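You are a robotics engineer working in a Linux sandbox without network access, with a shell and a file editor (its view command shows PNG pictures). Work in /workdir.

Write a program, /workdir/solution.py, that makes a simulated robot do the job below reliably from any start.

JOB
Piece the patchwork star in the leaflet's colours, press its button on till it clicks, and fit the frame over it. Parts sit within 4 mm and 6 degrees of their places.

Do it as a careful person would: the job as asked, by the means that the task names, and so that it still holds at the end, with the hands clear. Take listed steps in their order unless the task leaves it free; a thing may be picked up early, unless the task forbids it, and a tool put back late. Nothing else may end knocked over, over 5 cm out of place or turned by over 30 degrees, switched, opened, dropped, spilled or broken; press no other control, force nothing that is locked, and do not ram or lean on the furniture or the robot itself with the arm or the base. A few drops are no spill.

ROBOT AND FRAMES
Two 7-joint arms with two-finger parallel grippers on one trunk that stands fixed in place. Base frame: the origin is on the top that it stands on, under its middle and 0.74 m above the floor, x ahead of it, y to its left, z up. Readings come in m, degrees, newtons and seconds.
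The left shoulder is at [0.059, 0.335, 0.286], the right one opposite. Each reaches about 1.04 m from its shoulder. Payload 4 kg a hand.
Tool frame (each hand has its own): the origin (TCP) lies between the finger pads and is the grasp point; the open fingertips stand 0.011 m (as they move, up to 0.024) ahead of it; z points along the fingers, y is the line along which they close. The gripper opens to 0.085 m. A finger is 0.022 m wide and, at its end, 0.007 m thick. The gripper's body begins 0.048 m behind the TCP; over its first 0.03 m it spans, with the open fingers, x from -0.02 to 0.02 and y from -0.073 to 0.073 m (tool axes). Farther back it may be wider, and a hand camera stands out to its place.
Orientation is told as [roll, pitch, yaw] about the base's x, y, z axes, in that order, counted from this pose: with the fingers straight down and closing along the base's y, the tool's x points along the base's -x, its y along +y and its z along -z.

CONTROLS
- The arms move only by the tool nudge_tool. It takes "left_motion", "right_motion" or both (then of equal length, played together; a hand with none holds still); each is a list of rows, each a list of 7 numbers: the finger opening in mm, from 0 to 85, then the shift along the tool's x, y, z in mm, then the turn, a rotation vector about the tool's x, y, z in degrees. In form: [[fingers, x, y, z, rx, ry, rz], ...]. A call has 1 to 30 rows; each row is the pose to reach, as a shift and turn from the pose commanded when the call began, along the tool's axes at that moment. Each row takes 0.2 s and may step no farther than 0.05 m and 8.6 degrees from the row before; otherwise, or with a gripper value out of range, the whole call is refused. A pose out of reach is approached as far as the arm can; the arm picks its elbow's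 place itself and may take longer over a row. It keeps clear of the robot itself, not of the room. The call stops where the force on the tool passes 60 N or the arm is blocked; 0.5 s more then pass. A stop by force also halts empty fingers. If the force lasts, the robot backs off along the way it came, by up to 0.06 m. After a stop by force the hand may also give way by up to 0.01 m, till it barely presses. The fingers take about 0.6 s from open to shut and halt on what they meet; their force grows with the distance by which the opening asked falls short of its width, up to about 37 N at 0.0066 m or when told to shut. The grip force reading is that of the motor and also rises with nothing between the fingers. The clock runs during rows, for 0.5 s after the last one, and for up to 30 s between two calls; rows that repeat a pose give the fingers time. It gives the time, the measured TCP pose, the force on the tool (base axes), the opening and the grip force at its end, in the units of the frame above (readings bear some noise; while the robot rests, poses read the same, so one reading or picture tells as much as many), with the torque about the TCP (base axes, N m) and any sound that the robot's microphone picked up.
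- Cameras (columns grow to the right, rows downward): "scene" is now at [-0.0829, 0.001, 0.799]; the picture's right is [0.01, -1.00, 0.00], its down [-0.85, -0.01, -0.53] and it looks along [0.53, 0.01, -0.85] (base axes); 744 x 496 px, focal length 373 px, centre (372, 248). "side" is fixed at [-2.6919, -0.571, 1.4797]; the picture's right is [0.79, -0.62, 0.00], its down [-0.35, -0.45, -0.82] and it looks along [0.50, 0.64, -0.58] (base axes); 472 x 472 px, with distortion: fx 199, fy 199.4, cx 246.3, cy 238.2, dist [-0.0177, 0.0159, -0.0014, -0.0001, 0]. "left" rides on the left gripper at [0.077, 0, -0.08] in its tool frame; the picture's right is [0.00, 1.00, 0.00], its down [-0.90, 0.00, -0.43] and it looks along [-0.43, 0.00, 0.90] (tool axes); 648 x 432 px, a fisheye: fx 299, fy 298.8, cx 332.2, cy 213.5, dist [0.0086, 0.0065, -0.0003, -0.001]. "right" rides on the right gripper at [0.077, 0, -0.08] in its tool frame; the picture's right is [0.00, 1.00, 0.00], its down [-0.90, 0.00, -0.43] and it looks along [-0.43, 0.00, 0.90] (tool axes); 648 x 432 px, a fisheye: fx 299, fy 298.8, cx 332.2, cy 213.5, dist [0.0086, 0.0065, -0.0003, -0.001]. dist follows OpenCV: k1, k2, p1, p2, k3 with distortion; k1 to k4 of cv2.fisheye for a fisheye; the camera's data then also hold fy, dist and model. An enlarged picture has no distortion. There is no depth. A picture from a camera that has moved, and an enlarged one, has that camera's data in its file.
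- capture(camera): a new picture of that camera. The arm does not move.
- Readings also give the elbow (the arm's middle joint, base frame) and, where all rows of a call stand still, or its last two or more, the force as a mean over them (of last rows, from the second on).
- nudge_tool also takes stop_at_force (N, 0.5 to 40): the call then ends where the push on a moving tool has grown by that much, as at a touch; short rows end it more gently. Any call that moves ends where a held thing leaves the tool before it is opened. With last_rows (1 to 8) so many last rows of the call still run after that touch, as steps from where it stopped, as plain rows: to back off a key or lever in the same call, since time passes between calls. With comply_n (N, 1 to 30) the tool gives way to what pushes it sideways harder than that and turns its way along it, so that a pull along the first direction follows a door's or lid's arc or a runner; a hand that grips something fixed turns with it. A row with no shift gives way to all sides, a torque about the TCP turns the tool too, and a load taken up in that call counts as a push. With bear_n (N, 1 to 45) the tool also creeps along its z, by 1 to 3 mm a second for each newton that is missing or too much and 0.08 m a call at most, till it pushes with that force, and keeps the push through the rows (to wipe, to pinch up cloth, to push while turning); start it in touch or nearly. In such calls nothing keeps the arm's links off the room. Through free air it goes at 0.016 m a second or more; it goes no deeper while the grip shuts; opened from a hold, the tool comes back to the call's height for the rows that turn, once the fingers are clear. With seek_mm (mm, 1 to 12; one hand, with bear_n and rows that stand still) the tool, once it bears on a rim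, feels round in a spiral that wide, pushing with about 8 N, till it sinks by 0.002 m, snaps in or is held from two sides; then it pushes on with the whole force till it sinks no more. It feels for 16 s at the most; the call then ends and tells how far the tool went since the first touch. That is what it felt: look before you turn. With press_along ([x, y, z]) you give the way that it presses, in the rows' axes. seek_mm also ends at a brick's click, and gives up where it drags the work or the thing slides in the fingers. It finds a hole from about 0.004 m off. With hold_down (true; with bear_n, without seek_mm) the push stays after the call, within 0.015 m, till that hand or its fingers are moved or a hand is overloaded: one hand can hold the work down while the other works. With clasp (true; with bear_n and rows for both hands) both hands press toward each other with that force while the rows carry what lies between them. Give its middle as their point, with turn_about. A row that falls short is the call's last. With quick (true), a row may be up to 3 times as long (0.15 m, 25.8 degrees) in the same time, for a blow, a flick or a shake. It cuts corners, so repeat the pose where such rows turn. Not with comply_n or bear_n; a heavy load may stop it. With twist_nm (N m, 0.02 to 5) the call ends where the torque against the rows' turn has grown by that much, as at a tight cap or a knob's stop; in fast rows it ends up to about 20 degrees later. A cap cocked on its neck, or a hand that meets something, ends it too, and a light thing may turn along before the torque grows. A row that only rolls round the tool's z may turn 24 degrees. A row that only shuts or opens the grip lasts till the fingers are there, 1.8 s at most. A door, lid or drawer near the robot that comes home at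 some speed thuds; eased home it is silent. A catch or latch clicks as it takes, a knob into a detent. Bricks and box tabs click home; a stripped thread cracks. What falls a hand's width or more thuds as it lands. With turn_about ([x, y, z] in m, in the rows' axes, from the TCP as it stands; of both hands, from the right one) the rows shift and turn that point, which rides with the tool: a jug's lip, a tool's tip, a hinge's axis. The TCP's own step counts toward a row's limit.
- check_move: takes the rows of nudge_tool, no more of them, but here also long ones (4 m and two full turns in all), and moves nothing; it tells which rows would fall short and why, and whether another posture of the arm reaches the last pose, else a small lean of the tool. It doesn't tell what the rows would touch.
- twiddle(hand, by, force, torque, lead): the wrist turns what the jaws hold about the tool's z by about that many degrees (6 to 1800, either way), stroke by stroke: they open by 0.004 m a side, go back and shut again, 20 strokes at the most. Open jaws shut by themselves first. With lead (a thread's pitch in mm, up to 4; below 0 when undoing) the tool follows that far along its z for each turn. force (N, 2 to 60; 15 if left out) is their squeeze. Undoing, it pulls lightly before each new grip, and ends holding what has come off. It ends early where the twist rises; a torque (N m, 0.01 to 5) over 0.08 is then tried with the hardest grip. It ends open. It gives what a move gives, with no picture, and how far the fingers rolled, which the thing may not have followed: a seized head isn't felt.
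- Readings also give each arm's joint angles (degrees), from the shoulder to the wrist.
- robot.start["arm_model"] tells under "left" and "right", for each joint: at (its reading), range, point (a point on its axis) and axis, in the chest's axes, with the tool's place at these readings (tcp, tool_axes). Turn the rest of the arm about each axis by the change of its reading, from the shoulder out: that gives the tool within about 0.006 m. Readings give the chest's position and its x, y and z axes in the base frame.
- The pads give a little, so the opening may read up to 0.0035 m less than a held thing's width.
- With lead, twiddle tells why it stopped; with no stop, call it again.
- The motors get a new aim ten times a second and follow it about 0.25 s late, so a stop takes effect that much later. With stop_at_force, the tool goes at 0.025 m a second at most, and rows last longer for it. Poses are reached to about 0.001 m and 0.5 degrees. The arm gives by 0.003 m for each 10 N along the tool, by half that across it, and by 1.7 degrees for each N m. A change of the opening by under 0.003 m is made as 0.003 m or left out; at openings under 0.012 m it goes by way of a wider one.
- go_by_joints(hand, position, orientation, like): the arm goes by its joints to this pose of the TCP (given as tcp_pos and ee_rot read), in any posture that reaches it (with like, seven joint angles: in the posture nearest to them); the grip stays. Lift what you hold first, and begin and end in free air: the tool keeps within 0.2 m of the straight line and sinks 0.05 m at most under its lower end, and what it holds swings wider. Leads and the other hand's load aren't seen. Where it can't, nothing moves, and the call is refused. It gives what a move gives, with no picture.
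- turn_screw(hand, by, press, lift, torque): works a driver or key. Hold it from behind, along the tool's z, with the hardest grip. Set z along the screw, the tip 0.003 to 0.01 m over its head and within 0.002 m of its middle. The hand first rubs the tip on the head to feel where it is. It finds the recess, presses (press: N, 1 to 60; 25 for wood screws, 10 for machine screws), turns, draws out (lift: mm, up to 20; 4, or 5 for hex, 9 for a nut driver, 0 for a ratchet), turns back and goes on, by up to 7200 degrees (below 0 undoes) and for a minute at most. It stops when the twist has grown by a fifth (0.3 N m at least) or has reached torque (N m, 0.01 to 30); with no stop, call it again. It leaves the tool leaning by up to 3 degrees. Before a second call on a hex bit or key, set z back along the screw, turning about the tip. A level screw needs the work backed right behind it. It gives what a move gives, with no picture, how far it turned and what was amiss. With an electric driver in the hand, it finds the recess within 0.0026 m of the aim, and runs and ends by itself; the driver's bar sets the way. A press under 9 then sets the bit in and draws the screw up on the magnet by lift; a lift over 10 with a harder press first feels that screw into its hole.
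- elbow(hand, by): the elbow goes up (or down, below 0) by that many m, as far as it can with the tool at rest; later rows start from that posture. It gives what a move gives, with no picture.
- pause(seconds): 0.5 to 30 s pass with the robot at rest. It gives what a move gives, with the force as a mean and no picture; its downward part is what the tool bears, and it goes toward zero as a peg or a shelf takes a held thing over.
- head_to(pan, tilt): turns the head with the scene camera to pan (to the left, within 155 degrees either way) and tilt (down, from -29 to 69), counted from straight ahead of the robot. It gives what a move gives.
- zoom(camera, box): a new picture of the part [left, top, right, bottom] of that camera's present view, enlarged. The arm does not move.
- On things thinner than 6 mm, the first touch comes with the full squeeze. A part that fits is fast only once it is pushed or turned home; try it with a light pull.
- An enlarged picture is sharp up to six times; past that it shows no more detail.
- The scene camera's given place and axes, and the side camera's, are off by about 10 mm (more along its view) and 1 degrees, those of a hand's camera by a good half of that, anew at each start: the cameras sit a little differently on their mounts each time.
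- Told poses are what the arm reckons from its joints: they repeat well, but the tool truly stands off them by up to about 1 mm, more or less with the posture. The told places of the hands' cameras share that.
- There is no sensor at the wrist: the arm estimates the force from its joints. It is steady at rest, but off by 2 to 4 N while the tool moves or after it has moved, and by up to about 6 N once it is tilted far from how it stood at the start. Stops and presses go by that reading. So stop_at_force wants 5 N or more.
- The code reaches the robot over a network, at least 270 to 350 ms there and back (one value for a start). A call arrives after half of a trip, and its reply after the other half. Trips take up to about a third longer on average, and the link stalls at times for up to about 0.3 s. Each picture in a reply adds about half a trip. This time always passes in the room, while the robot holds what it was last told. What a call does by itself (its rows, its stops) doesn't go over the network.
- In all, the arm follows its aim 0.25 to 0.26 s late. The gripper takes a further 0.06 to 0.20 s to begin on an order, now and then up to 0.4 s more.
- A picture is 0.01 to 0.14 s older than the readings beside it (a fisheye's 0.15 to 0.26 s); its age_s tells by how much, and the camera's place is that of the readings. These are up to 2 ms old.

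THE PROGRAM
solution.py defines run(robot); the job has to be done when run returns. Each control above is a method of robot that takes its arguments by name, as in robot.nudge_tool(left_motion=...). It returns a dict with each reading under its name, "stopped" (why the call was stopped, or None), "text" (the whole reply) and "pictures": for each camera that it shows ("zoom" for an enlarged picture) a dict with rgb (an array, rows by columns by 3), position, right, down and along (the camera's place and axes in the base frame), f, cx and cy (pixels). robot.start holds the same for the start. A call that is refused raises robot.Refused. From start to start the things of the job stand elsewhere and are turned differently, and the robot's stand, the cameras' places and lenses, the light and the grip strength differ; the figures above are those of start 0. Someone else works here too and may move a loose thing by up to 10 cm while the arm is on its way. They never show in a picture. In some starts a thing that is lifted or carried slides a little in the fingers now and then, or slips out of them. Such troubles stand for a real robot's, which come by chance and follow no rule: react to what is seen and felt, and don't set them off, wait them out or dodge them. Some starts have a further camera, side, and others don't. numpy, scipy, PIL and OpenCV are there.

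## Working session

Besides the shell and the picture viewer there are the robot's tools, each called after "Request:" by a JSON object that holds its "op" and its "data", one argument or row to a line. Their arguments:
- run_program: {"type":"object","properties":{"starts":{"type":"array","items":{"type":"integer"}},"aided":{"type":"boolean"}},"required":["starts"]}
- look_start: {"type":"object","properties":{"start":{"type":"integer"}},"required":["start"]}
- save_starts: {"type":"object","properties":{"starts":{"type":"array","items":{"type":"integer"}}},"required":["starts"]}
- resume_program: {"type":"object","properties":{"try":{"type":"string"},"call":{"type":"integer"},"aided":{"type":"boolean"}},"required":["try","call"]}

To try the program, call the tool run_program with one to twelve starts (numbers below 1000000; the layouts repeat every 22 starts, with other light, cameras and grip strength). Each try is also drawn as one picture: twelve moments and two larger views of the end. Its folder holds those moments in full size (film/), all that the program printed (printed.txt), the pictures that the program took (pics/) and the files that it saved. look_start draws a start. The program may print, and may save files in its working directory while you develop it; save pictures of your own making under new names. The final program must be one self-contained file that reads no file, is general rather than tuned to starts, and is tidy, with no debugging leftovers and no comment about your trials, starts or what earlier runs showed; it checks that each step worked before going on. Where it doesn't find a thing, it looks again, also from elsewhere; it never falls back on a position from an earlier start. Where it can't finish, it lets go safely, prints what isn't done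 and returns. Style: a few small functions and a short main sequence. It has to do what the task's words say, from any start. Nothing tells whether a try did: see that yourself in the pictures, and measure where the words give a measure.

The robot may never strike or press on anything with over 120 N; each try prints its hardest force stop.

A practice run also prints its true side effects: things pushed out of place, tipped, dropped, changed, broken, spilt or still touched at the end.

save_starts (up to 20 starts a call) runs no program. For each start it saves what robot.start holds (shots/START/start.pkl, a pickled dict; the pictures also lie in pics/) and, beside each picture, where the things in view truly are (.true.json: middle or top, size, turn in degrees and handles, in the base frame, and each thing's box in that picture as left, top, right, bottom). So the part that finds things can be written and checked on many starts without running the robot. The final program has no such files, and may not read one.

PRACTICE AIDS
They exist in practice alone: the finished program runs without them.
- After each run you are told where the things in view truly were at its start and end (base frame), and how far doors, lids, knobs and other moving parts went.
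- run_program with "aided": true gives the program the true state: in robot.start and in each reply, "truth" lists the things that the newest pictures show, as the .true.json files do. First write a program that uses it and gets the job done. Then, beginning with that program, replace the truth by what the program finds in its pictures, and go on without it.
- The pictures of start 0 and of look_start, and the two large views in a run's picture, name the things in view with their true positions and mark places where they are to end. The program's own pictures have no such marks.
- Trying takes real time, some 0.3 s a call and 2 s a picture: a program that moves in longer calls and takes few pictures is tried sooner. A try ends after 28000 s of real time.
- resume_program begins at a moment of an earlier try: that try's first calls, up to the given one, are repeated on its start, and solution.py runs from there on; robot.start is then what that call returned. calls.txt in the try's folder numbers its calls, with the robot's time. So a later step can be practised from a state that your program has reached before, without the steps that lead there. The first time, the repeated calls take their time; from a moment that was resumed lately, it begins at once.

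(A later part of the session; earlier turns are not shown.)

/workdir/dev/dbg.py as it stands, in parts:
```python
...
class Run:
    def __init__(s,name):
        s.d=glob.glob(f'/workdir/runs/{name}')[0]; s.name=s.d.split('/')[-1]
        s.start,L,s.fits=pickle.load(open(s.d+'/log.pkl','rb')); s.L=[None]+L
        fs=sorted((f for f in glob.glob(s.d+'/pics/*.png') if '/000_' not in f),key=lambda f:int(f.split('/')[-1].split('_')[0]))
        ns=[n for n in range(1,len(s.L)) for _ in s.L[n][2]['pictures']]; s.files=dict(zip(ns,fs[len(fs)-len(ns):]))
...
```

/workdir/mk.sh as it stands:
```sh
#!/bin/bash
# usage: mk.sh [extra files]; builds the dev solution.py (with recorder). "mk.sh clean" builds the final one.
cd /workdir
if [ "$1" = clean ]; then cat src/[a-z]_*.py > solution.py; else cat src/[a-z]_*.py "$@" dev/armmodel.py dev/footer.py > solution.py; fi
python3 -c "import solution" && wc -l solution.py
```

View /workdir/tmp/m.png

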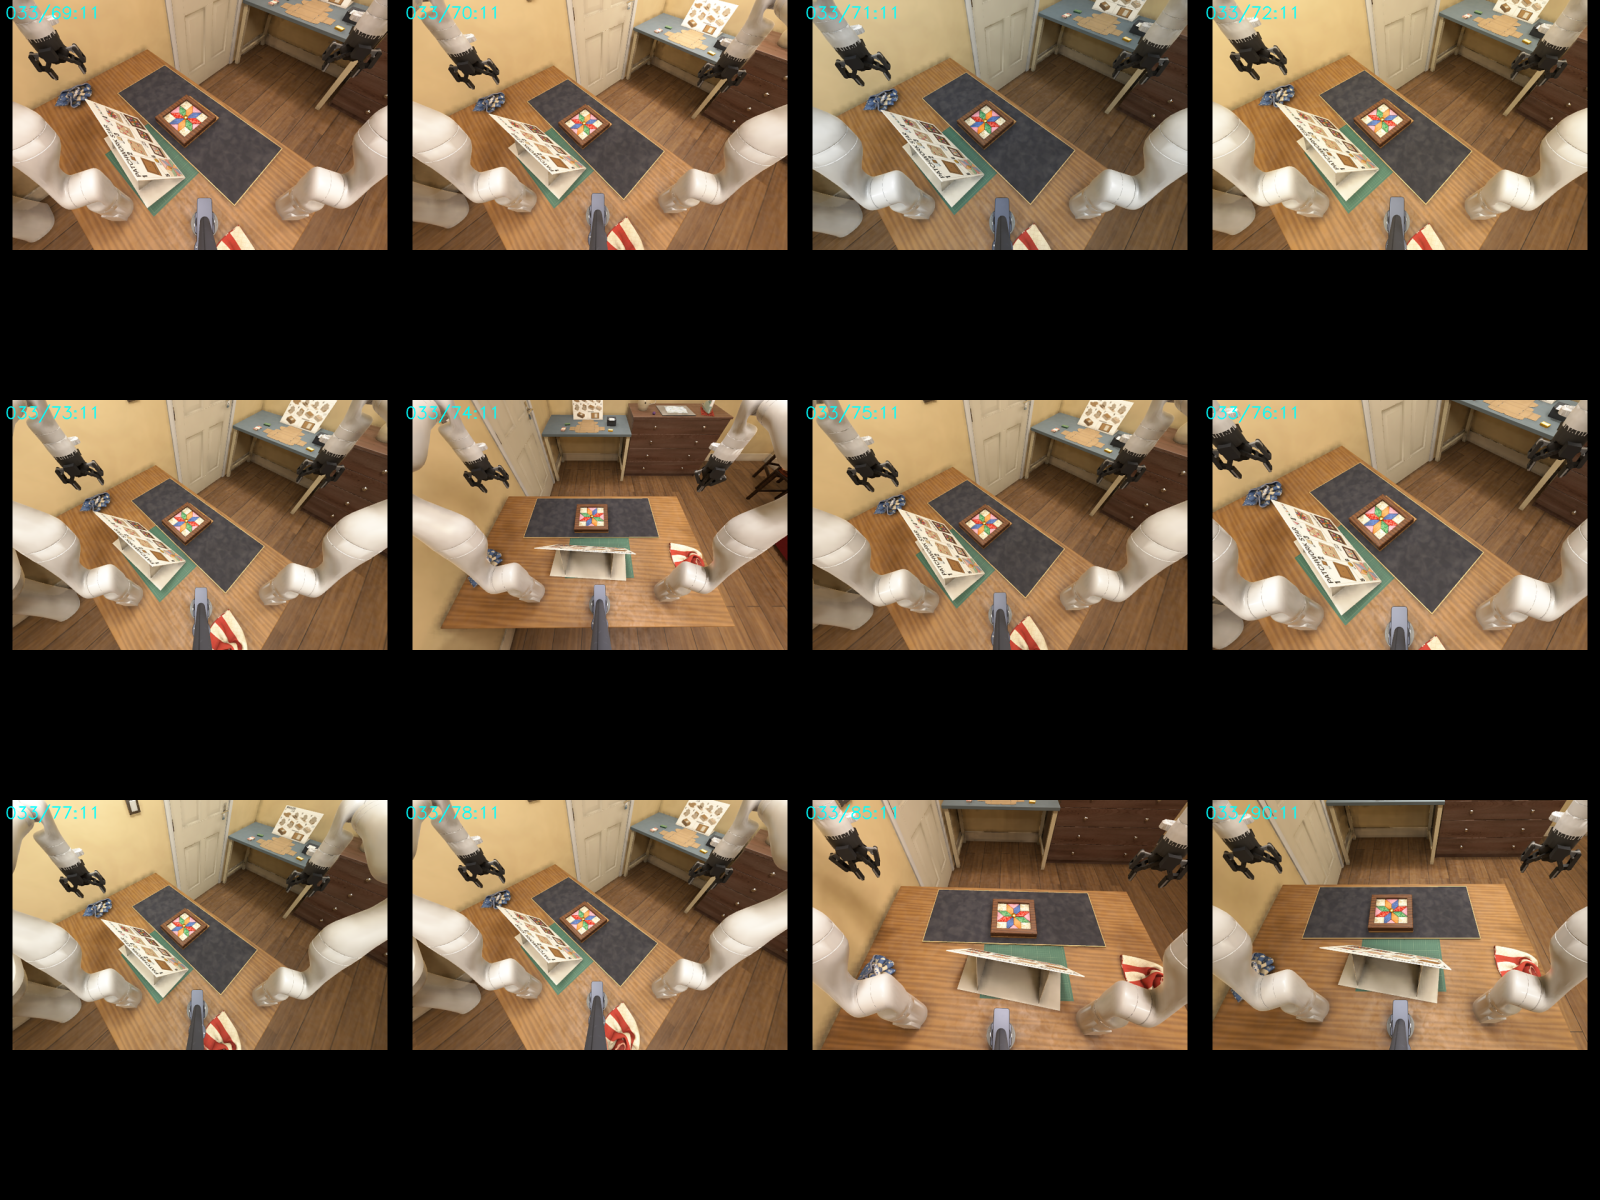

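```bash
cd /workdir; cat > dev/raw.py <<'E'
import sys,glob,cv2,numpy as np
# usage: raw.py cols size run/start:n,n
cols,size=int(sys.argv[1]),int(sys.argv[2]); ims=[]
for a in sys.argv[3:]:
    r,ns=a.split(':'); d='/workdir/runs/'+r.replace('/','_start')
    fs={int(f.split('/')[-1].split('_')[0]):f for f in glob.glob(d+'/pics/*_zoom.png')}
    for n in map(int,ns.split(',')):
        n=min(k for k in fs if k>=n); im=cv2.imread(fs[n]); s=size/max(im.shape[:2]); im=cv2.resize(im,None,fx=s,fy=s,interpolation=cv2.INTER_AREA)
        c=np.zeros((size,size,3),np.uint8); c[:im.shape[0],:im.shape[1]]=im[:size,:size]; cv2.putText(c,f'{r}:{n}',(4,18),0,0.6,(255,255,0),1); ims.append(c)
while len(ims)%cols: ims.append(ims[0]*0)
cv2.imwrite('/workdir/tmp/m.png',np.vstack([np.hstack(ims[i:i+cols]) for i in range(0,len(ims),cols)]))
E
./py raw.py 4 400 033/78:225,255,257,259,266,294,296,299,321,325,329,331,360,362,364,371
```

```text
(no output)
```

View /workdir/tmp/m.png

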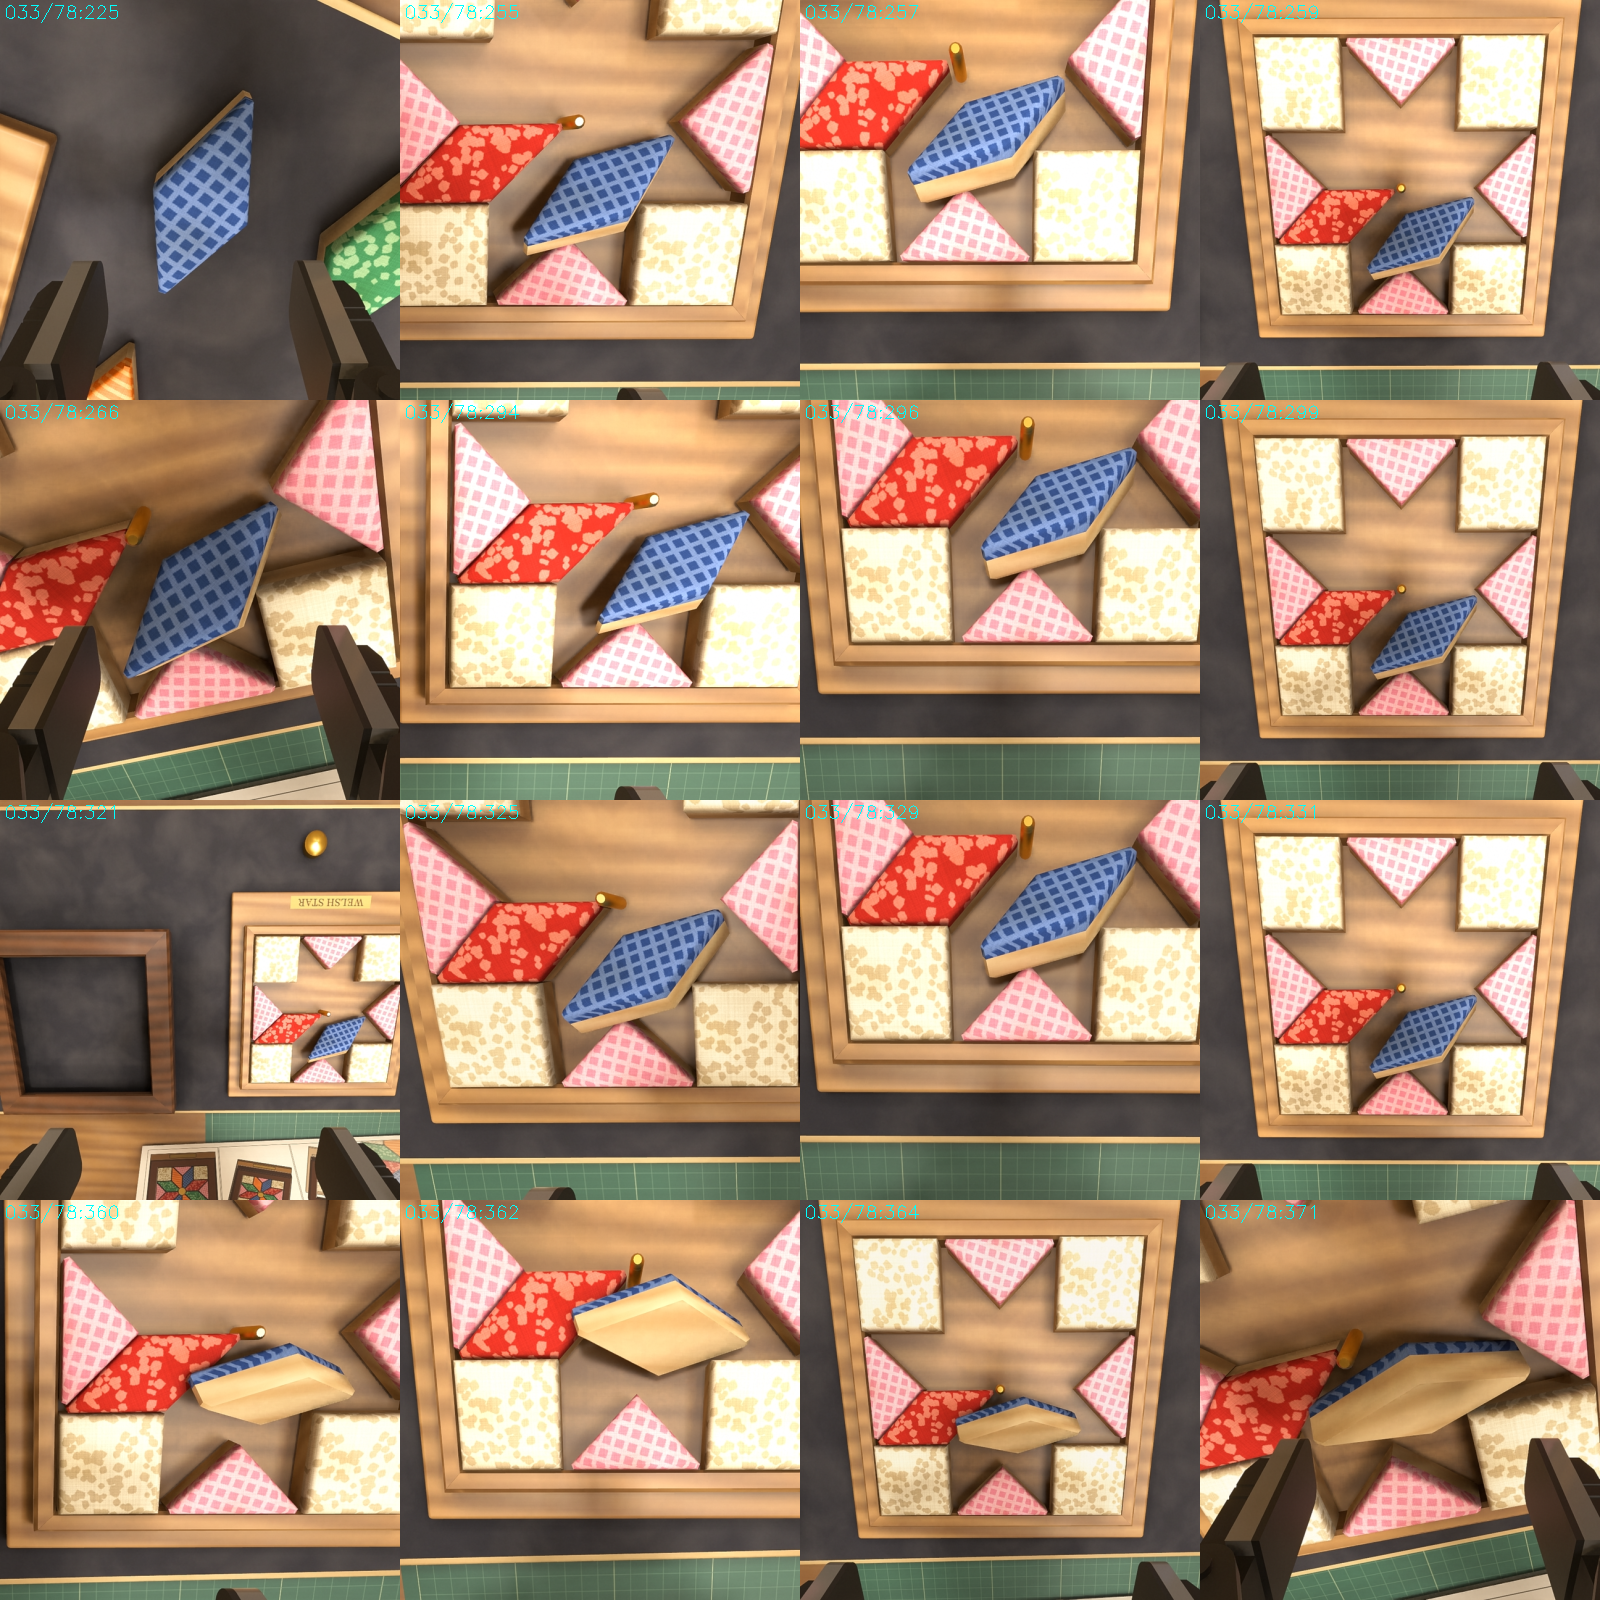

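```bash
cd /workdir; ./mk.sh
```

```text
1522 solution.py
```

Request:
{"op": "run_program", "data": {
  "starts": [78,76,75,71]
}}

```text
start 78: the program ran to its end; ended at 611 s after 347 calls; force stops 0; side effects: none; picture: runs/034_start78/film.png
truly, at the start (base frame, m): cream square patch middle [0.127, -0.12, 0.019], turned 45.0 degrees; cream square patch middle [0.184, -0.064, 0.019], turned 45.0 degrees; cream square patch middle [0.24, -0.007, 0.019], turned 45.0 degrees; cream square patch middle [0.297, 0.049, 0.019], turned 45.0 degrees; pink triangle patch middle [0.715, 0.104, 0.019], turned 45.0 degrees; pink triangle patch middle [0.763, 0.152, 0.019], turned 45.0 degrees; pink triangle patch middle [0.811, 0.2, 0.019], turned 45.0 degrees; pink triangle patch middle [0.859, 0.248, 0.019], turned 45.0 degrees; red diamond patch middle [0.35, -0.227, 0.019], turned 135.0 degrees; blue diamond patch middle [0.209, -0.187, 0.019], turned 135.0 degrees; orange diamond patch middle [0.361, -0.035, 0.019], turned 135.0 degrees; green diamond patch middle [0.401, -0.176, 0.019], turned 135.0 degrees; red diamond patch middle [0.31, -0.086, 0.019], turned 135.0 degrees; blue diamond patch middle [0.452, -0.125, 0.019], turned 135.0 degrees; orange diamond patch middle [0.299, -0.278, 0.019], turned 135.0 degrees; green diamond patch middle [0.26, -0.136, 0.019], turned 135.0 degrees
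truly, at the end (base frame, m): cream square patch middle [0.564, 0.088, 0.031], turned 135.0 degrees; cream square patch middle [0.478, 0.003, 0.031], turned 45.0 degrees; cream square patch middle [0.392, 0.089, 0.031], turned 45.0 degrees; cream square patch middle [0.477, 0.174, 0.031], turned 45.0 degrees; pink triangle patch middle [0.526, 0.137, 0.031], turned 46.0 degrees; pink triangle patch middle [0.43, 0.137, 0.031], turned 135.0 degrees; pink triangle patch middle [0.429, 0.04, 0.031], turned -135.0 degrees; pink triangle patch middle [0.526, 0.04, 0.031], turned -45.0 degrees; red diamond patch middle [0.46, 0.044, 0.031], turned 68.0 degrees; blue diamond patch middle [0.495, 0.045, 0.031], turned 112.0 degrees; orange diamond patch middle [0.435, 0.107, 0.031], turned 157.0 degrees; green diamond patch middle [0.436, 0.072, 0.031], turned -156.0 degrees; red diamond patch middle [0.496, 0.131, 0.031], turned -112.0 degrees; blue diamond patch middle [0.46, 0.131, 0.031], turned 112.0 degrees; orange diamond patch middle [0.52, 0.07, 0.031], turned 157.0 degrees; green diamond patch middle [0.521, 0.105, 0.031], turned -157.0 degrees
 {'slide': 11} | real 738 cpu 74

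start 76: the program ran to its end; ended at 955 s after 442 calls; force stops 0; side effects: none; picture: runs/034_start76/film.png
truly, at the start (base frame, m): cream square patch middle [0.127, -0.12, 0.019], turned 45.0 degrees; cream square patch middle [0.184, -0.064, 0.019], turned 45.0 degrees; cream square patch middle [0.24, -0.007, 0.019], turned 45.0 degrees; cream square patch middle [0.297, 0.049, 0.019], turned 45.0 degrees; pink triangle patch middle [0.715, 0.104, 0.019], turned 45.0 degrees; pink triangle patch middle [0.763, 0.152, 0.019], turned 45.0 degrees; pink triangle patch middle [0.811, 0.2, 0.019], turned 45.0 degrees; pink triangle patch middle [0.859, 0.248, 0.019], turned 45.0 degrees; red diamond patch middle [0.35, -0.227, 0.019], turned 135.0 degrees; blue diamond patch middle [0.209, -0.187, 0.019], turned 135.0 degrees; orange diamond patch middle [0.361, -0.035, 0.019], turned 135.0 degrees; green diamond patch middle [0.401, -0.176, 0.019], turned 135.0 degrees; red diamond patch middle [0.31, -0.086, 0.019], turned 135.0 degrees; blue diamond patch middle [0.452, -0.125, 0.019], turned 135.0 degrees; orange diamond patch middle [0.299, -0.278, 0.019], turned 135.0 degrees; green diamond patch middle [0.26, -0.136, 0.019], turned 135.0 degrees
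truly, at the end (base frame, m): cream square patch middle [0.562, 0.088, 0.031], turned 135.0 degrees; cream square patch middle [0.477, 0.002, 0.031], turned 44.0 degrees; cream square patch middle [0.392, 0.088, 0.031], turned 45.0 degrees; cream square patch middle [0.477, 0.174, 0.031], turned 44.0 degrees; pink triangle patch middle [0.525, 0.136, 0.031], turned 45.0 degrees; pink triangle patch middle [0.428, 0.136, 0.031], turned 135.0 degrees; pink triangle patch middle [0.429, 0.04, 0.031], turned -134.0 degrees; pink triangle patch middle [0.525, 0.04, 0.031], turned -45.0 degrees; red diamond patch middle [0.459, 0.046, 0.031], turned 68.0 degrees; blue diamond patch middle [0.495, 0.045, 0.031], turned 112.0 degrees; orange diamond patch middle [0.434, 0.105, 0.031], turned 157.0 degrees; green diamond patch middle [0.434, 0.07, 0.031], turned -157.0 degrees; red diamond patch middle [0.495, 0.131, 0.031], turned -113.0 degrees; blue diamond patch middle [0.46, 0.131, 0.031], turned 112.0 degrees; orange diamond patch middle [0.52, 0.071, 0.031], turned 156.0 degrees; green diamond patch middle [0.519, 0.106, 0.031], turned -158.0 degrees
#42 the cream square has slipped out
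#77 the cream square has slipped out
#247 the green diamond has slipped out
#321 the green diamond has slipped out
#366 the green diamond has slipped out {'let_go': 5, 'hunt': 2, 'examine': 2, 'slide': 3, 'turn_over': 1} | real 1143 cpu 155

start 75: the program ran to its end; ended at 550 s after 304 calls; force stops 0; side effects: none; picture: runs/034_start75/film.png
truly, at the start (base frame, m): cream square patch middle [0.127, -0.12, 0.019], turned 45.0 degrees; cream square patch middle [0.184, -0.064, 0.019], turned 45.0 degrees; cream square patch middle [0.24, -0.007, 0.019], turned 45.0 degrees; cream square patch middle [0.297, 0.049, 0.019], turned 45.0 degrees; pink triangle patch middle [0.715, 0.104, 0.019], turned 45.0 degrees; pink triangle patch middle [0.763, 0.152, 0.019], turned 45.0 degrees; pink triangle patch middle [0.811, 0.2, 0.019], turned 45.0 degrees; pink triangle patch middle [0.859, 0.248, 0.019], turned 45.0 degrees; red diamond patch middle [0.35, -0.227, 0.019], turned 135.0 degrees; blue diamond patch middle [0.209, -0.187, 0.019], turned 135.0 degrees; orange diamond patch middle [0.361, -0.035, 0.019], turned 135.0 degrees; green diamond patch middle [0.401, -0.176, 0.019], turned 135.0 degrees; red diamond patch middle [0.31, -0.086, 0.019], turned 135.0 degrees; blue diamond patch middle [0.452, -0.125, 0.019], turned 135.0 degrees; orange diamond patch middle [0.299, -0.278, 0.019], turned 135.0 degrees; green diamond patch middle [0.26, -0.136, 0.019], turned 135.0 degrees
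truly, at the end (base frame, m): cream square patch middle [0.563, 0.087, 0.031], turned 135.0 degrees; cream square patch middle [0.478, 0.002, 0.031], turned 45.0 degrees; cream square patch middle [0.392, 0.088, 0.031], turned 45.0 degrees; cream square patch middle [0.477, 0.173, 0.031], turned 45.0 degrees; pink triangle patch middle [0.525, 0.135, 0.031], turned 45.0 degrees; pink triangle patch middle [0.43, 0.136, 0.031], turned 136.0 degrees; pink triangle patch middle [0.43, 0.04, 0.031], turned -135.0 degrees; pink triangle patch middle [0.526, 0.04, 0.031], turned -45.0 degrees; red diamond patch middle [0.459, 0.045, 0.031], turned 68.0 degrees; blue diamond patch middle [0.495, 0.045, 0.031], turned 113.0 degrees; orange diamond patch middle [0.435, 0.106, 0.031], turned 157.0 degrees; green diamond patch middle [0.434, 0.071, 0.031], turned -157.0 degrees; red diamond patch middle [0.495, 0.131, 0.031], turned -112.0 degrees; blue diamond patch middle [0.46, 0.13, 0.031], turned 113.0 degrees; orange diamond patch middle [0.52, 0.07, 0.031], turned 157.0 degrees; green diamond patch middle [0.521, 0.105, 0.031], turned -158.0 degrees
 {'slide': 5} | real 647 cpu 70

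start 71: the program ran to its end; ended at 1000 s after 509 calls; force stops 0; side effects: none; picture: runs/034_start71/film.png
truly, at the start (base frame, m): cream square patch middle [0.127, -0.12, 0.019], turned 45.0 degrees; cream square patch middle [0.184, -0.064, 0.019], turned 45.0 degrees; cream square patch middle [0.24, -0.007, 0.019], turned 45.0 degrees; cream square patch middle [0.297, 0.049, 0.019], turned 45.0 degrees; pink triangle patch middle [0.715, 0.104, 0.019], turned 45.0 degrees; pink triangle patch middle [0.763, 0.152, 0.019], turned 45.0 degrees; pink triangle patch middle [0.811, 0.2, 0.019], turned 45.0 degrees; pink triangle patch middle [0.859, 0.248, 0.019], turned 45.0 degrees; red diamond patch middle [0.35, -0.227, 0.019], turned 135.0 degrees; blue diamond patch middle [0.209, -0.187, 0.019], turned 135.0 degrees; orange diamond patch middle [0.361, -0.035, 0.019], turned 135.0 degrees; green diamond patch middle [0.401, -0.176, 0.019], turned 135.0 degrees; red diamond patch middle [0.31, -0.086, 0.019], turned 135.0 degrees; blue diamond patch middle [0.452, -0.125, 0.019], turned 135.0 degrees; orange diamond patch middle [0.299, -0.278, 0.019], turned 135.0 degrees; green diamond patch middle [0.26, -0.136, 0.019], turned 135.0 degrees
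truly, at the end (base frame, m): cream square patch middle [0.564, 0.087, 0.031], turned 135.0 degrees; cream square patch middle [0.479, 0.002, 0.031], turned 45.0 degrees; cream square patch middle [0.392, 0.089, 0.031], turned 45.0 degrees; cream square patch middle [0.479, 0.174, 0.031], turned 45.0 degrees; pink triangle patch middle [0.525, 0.137, 0.031], turned 45.0 degrees; pink triangle patch middle [0.429, 0.136, 0.031], turned 135.0 degrees; pink triangle patch middle [0.43, 0.042, 0.031], turned -135.0 degrees; pink triangle patch middle [0.527, 0.04, 0.031], turned -45.0 degrees; red diamond patch middle [0.46, 0.046, 0.031], turned 66.0 degrees; blue diamond patch middle [0.497, 0.045, 0.031], turned 113.0 degrees; orange diamond patch middle [0.433, 0.106, 0.031], turned 157.0 degrees; green diamond patch middle [0.436, 0.072, 0.031], turned -158.0 degrees; red diamond patch middle [0.495, 0.13, 0.031], turned -112.0 degrees; blue diamond patch middle [0.458, 0.131, 0.031], turned 112.0 degrees; orange diamond patch middle [0.521, 0.07, 0.031], turned 157.0 degrees; green diamond patch middle [0.522, 0.105, 0.031], turned -158.0 degrees
#421 the fingers have missed the brass button {'slide': 11, 'examine': 8, 'let_go': 1, 'hunt': 1, 'unhem': 1} | real 1319 cpu 172
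```

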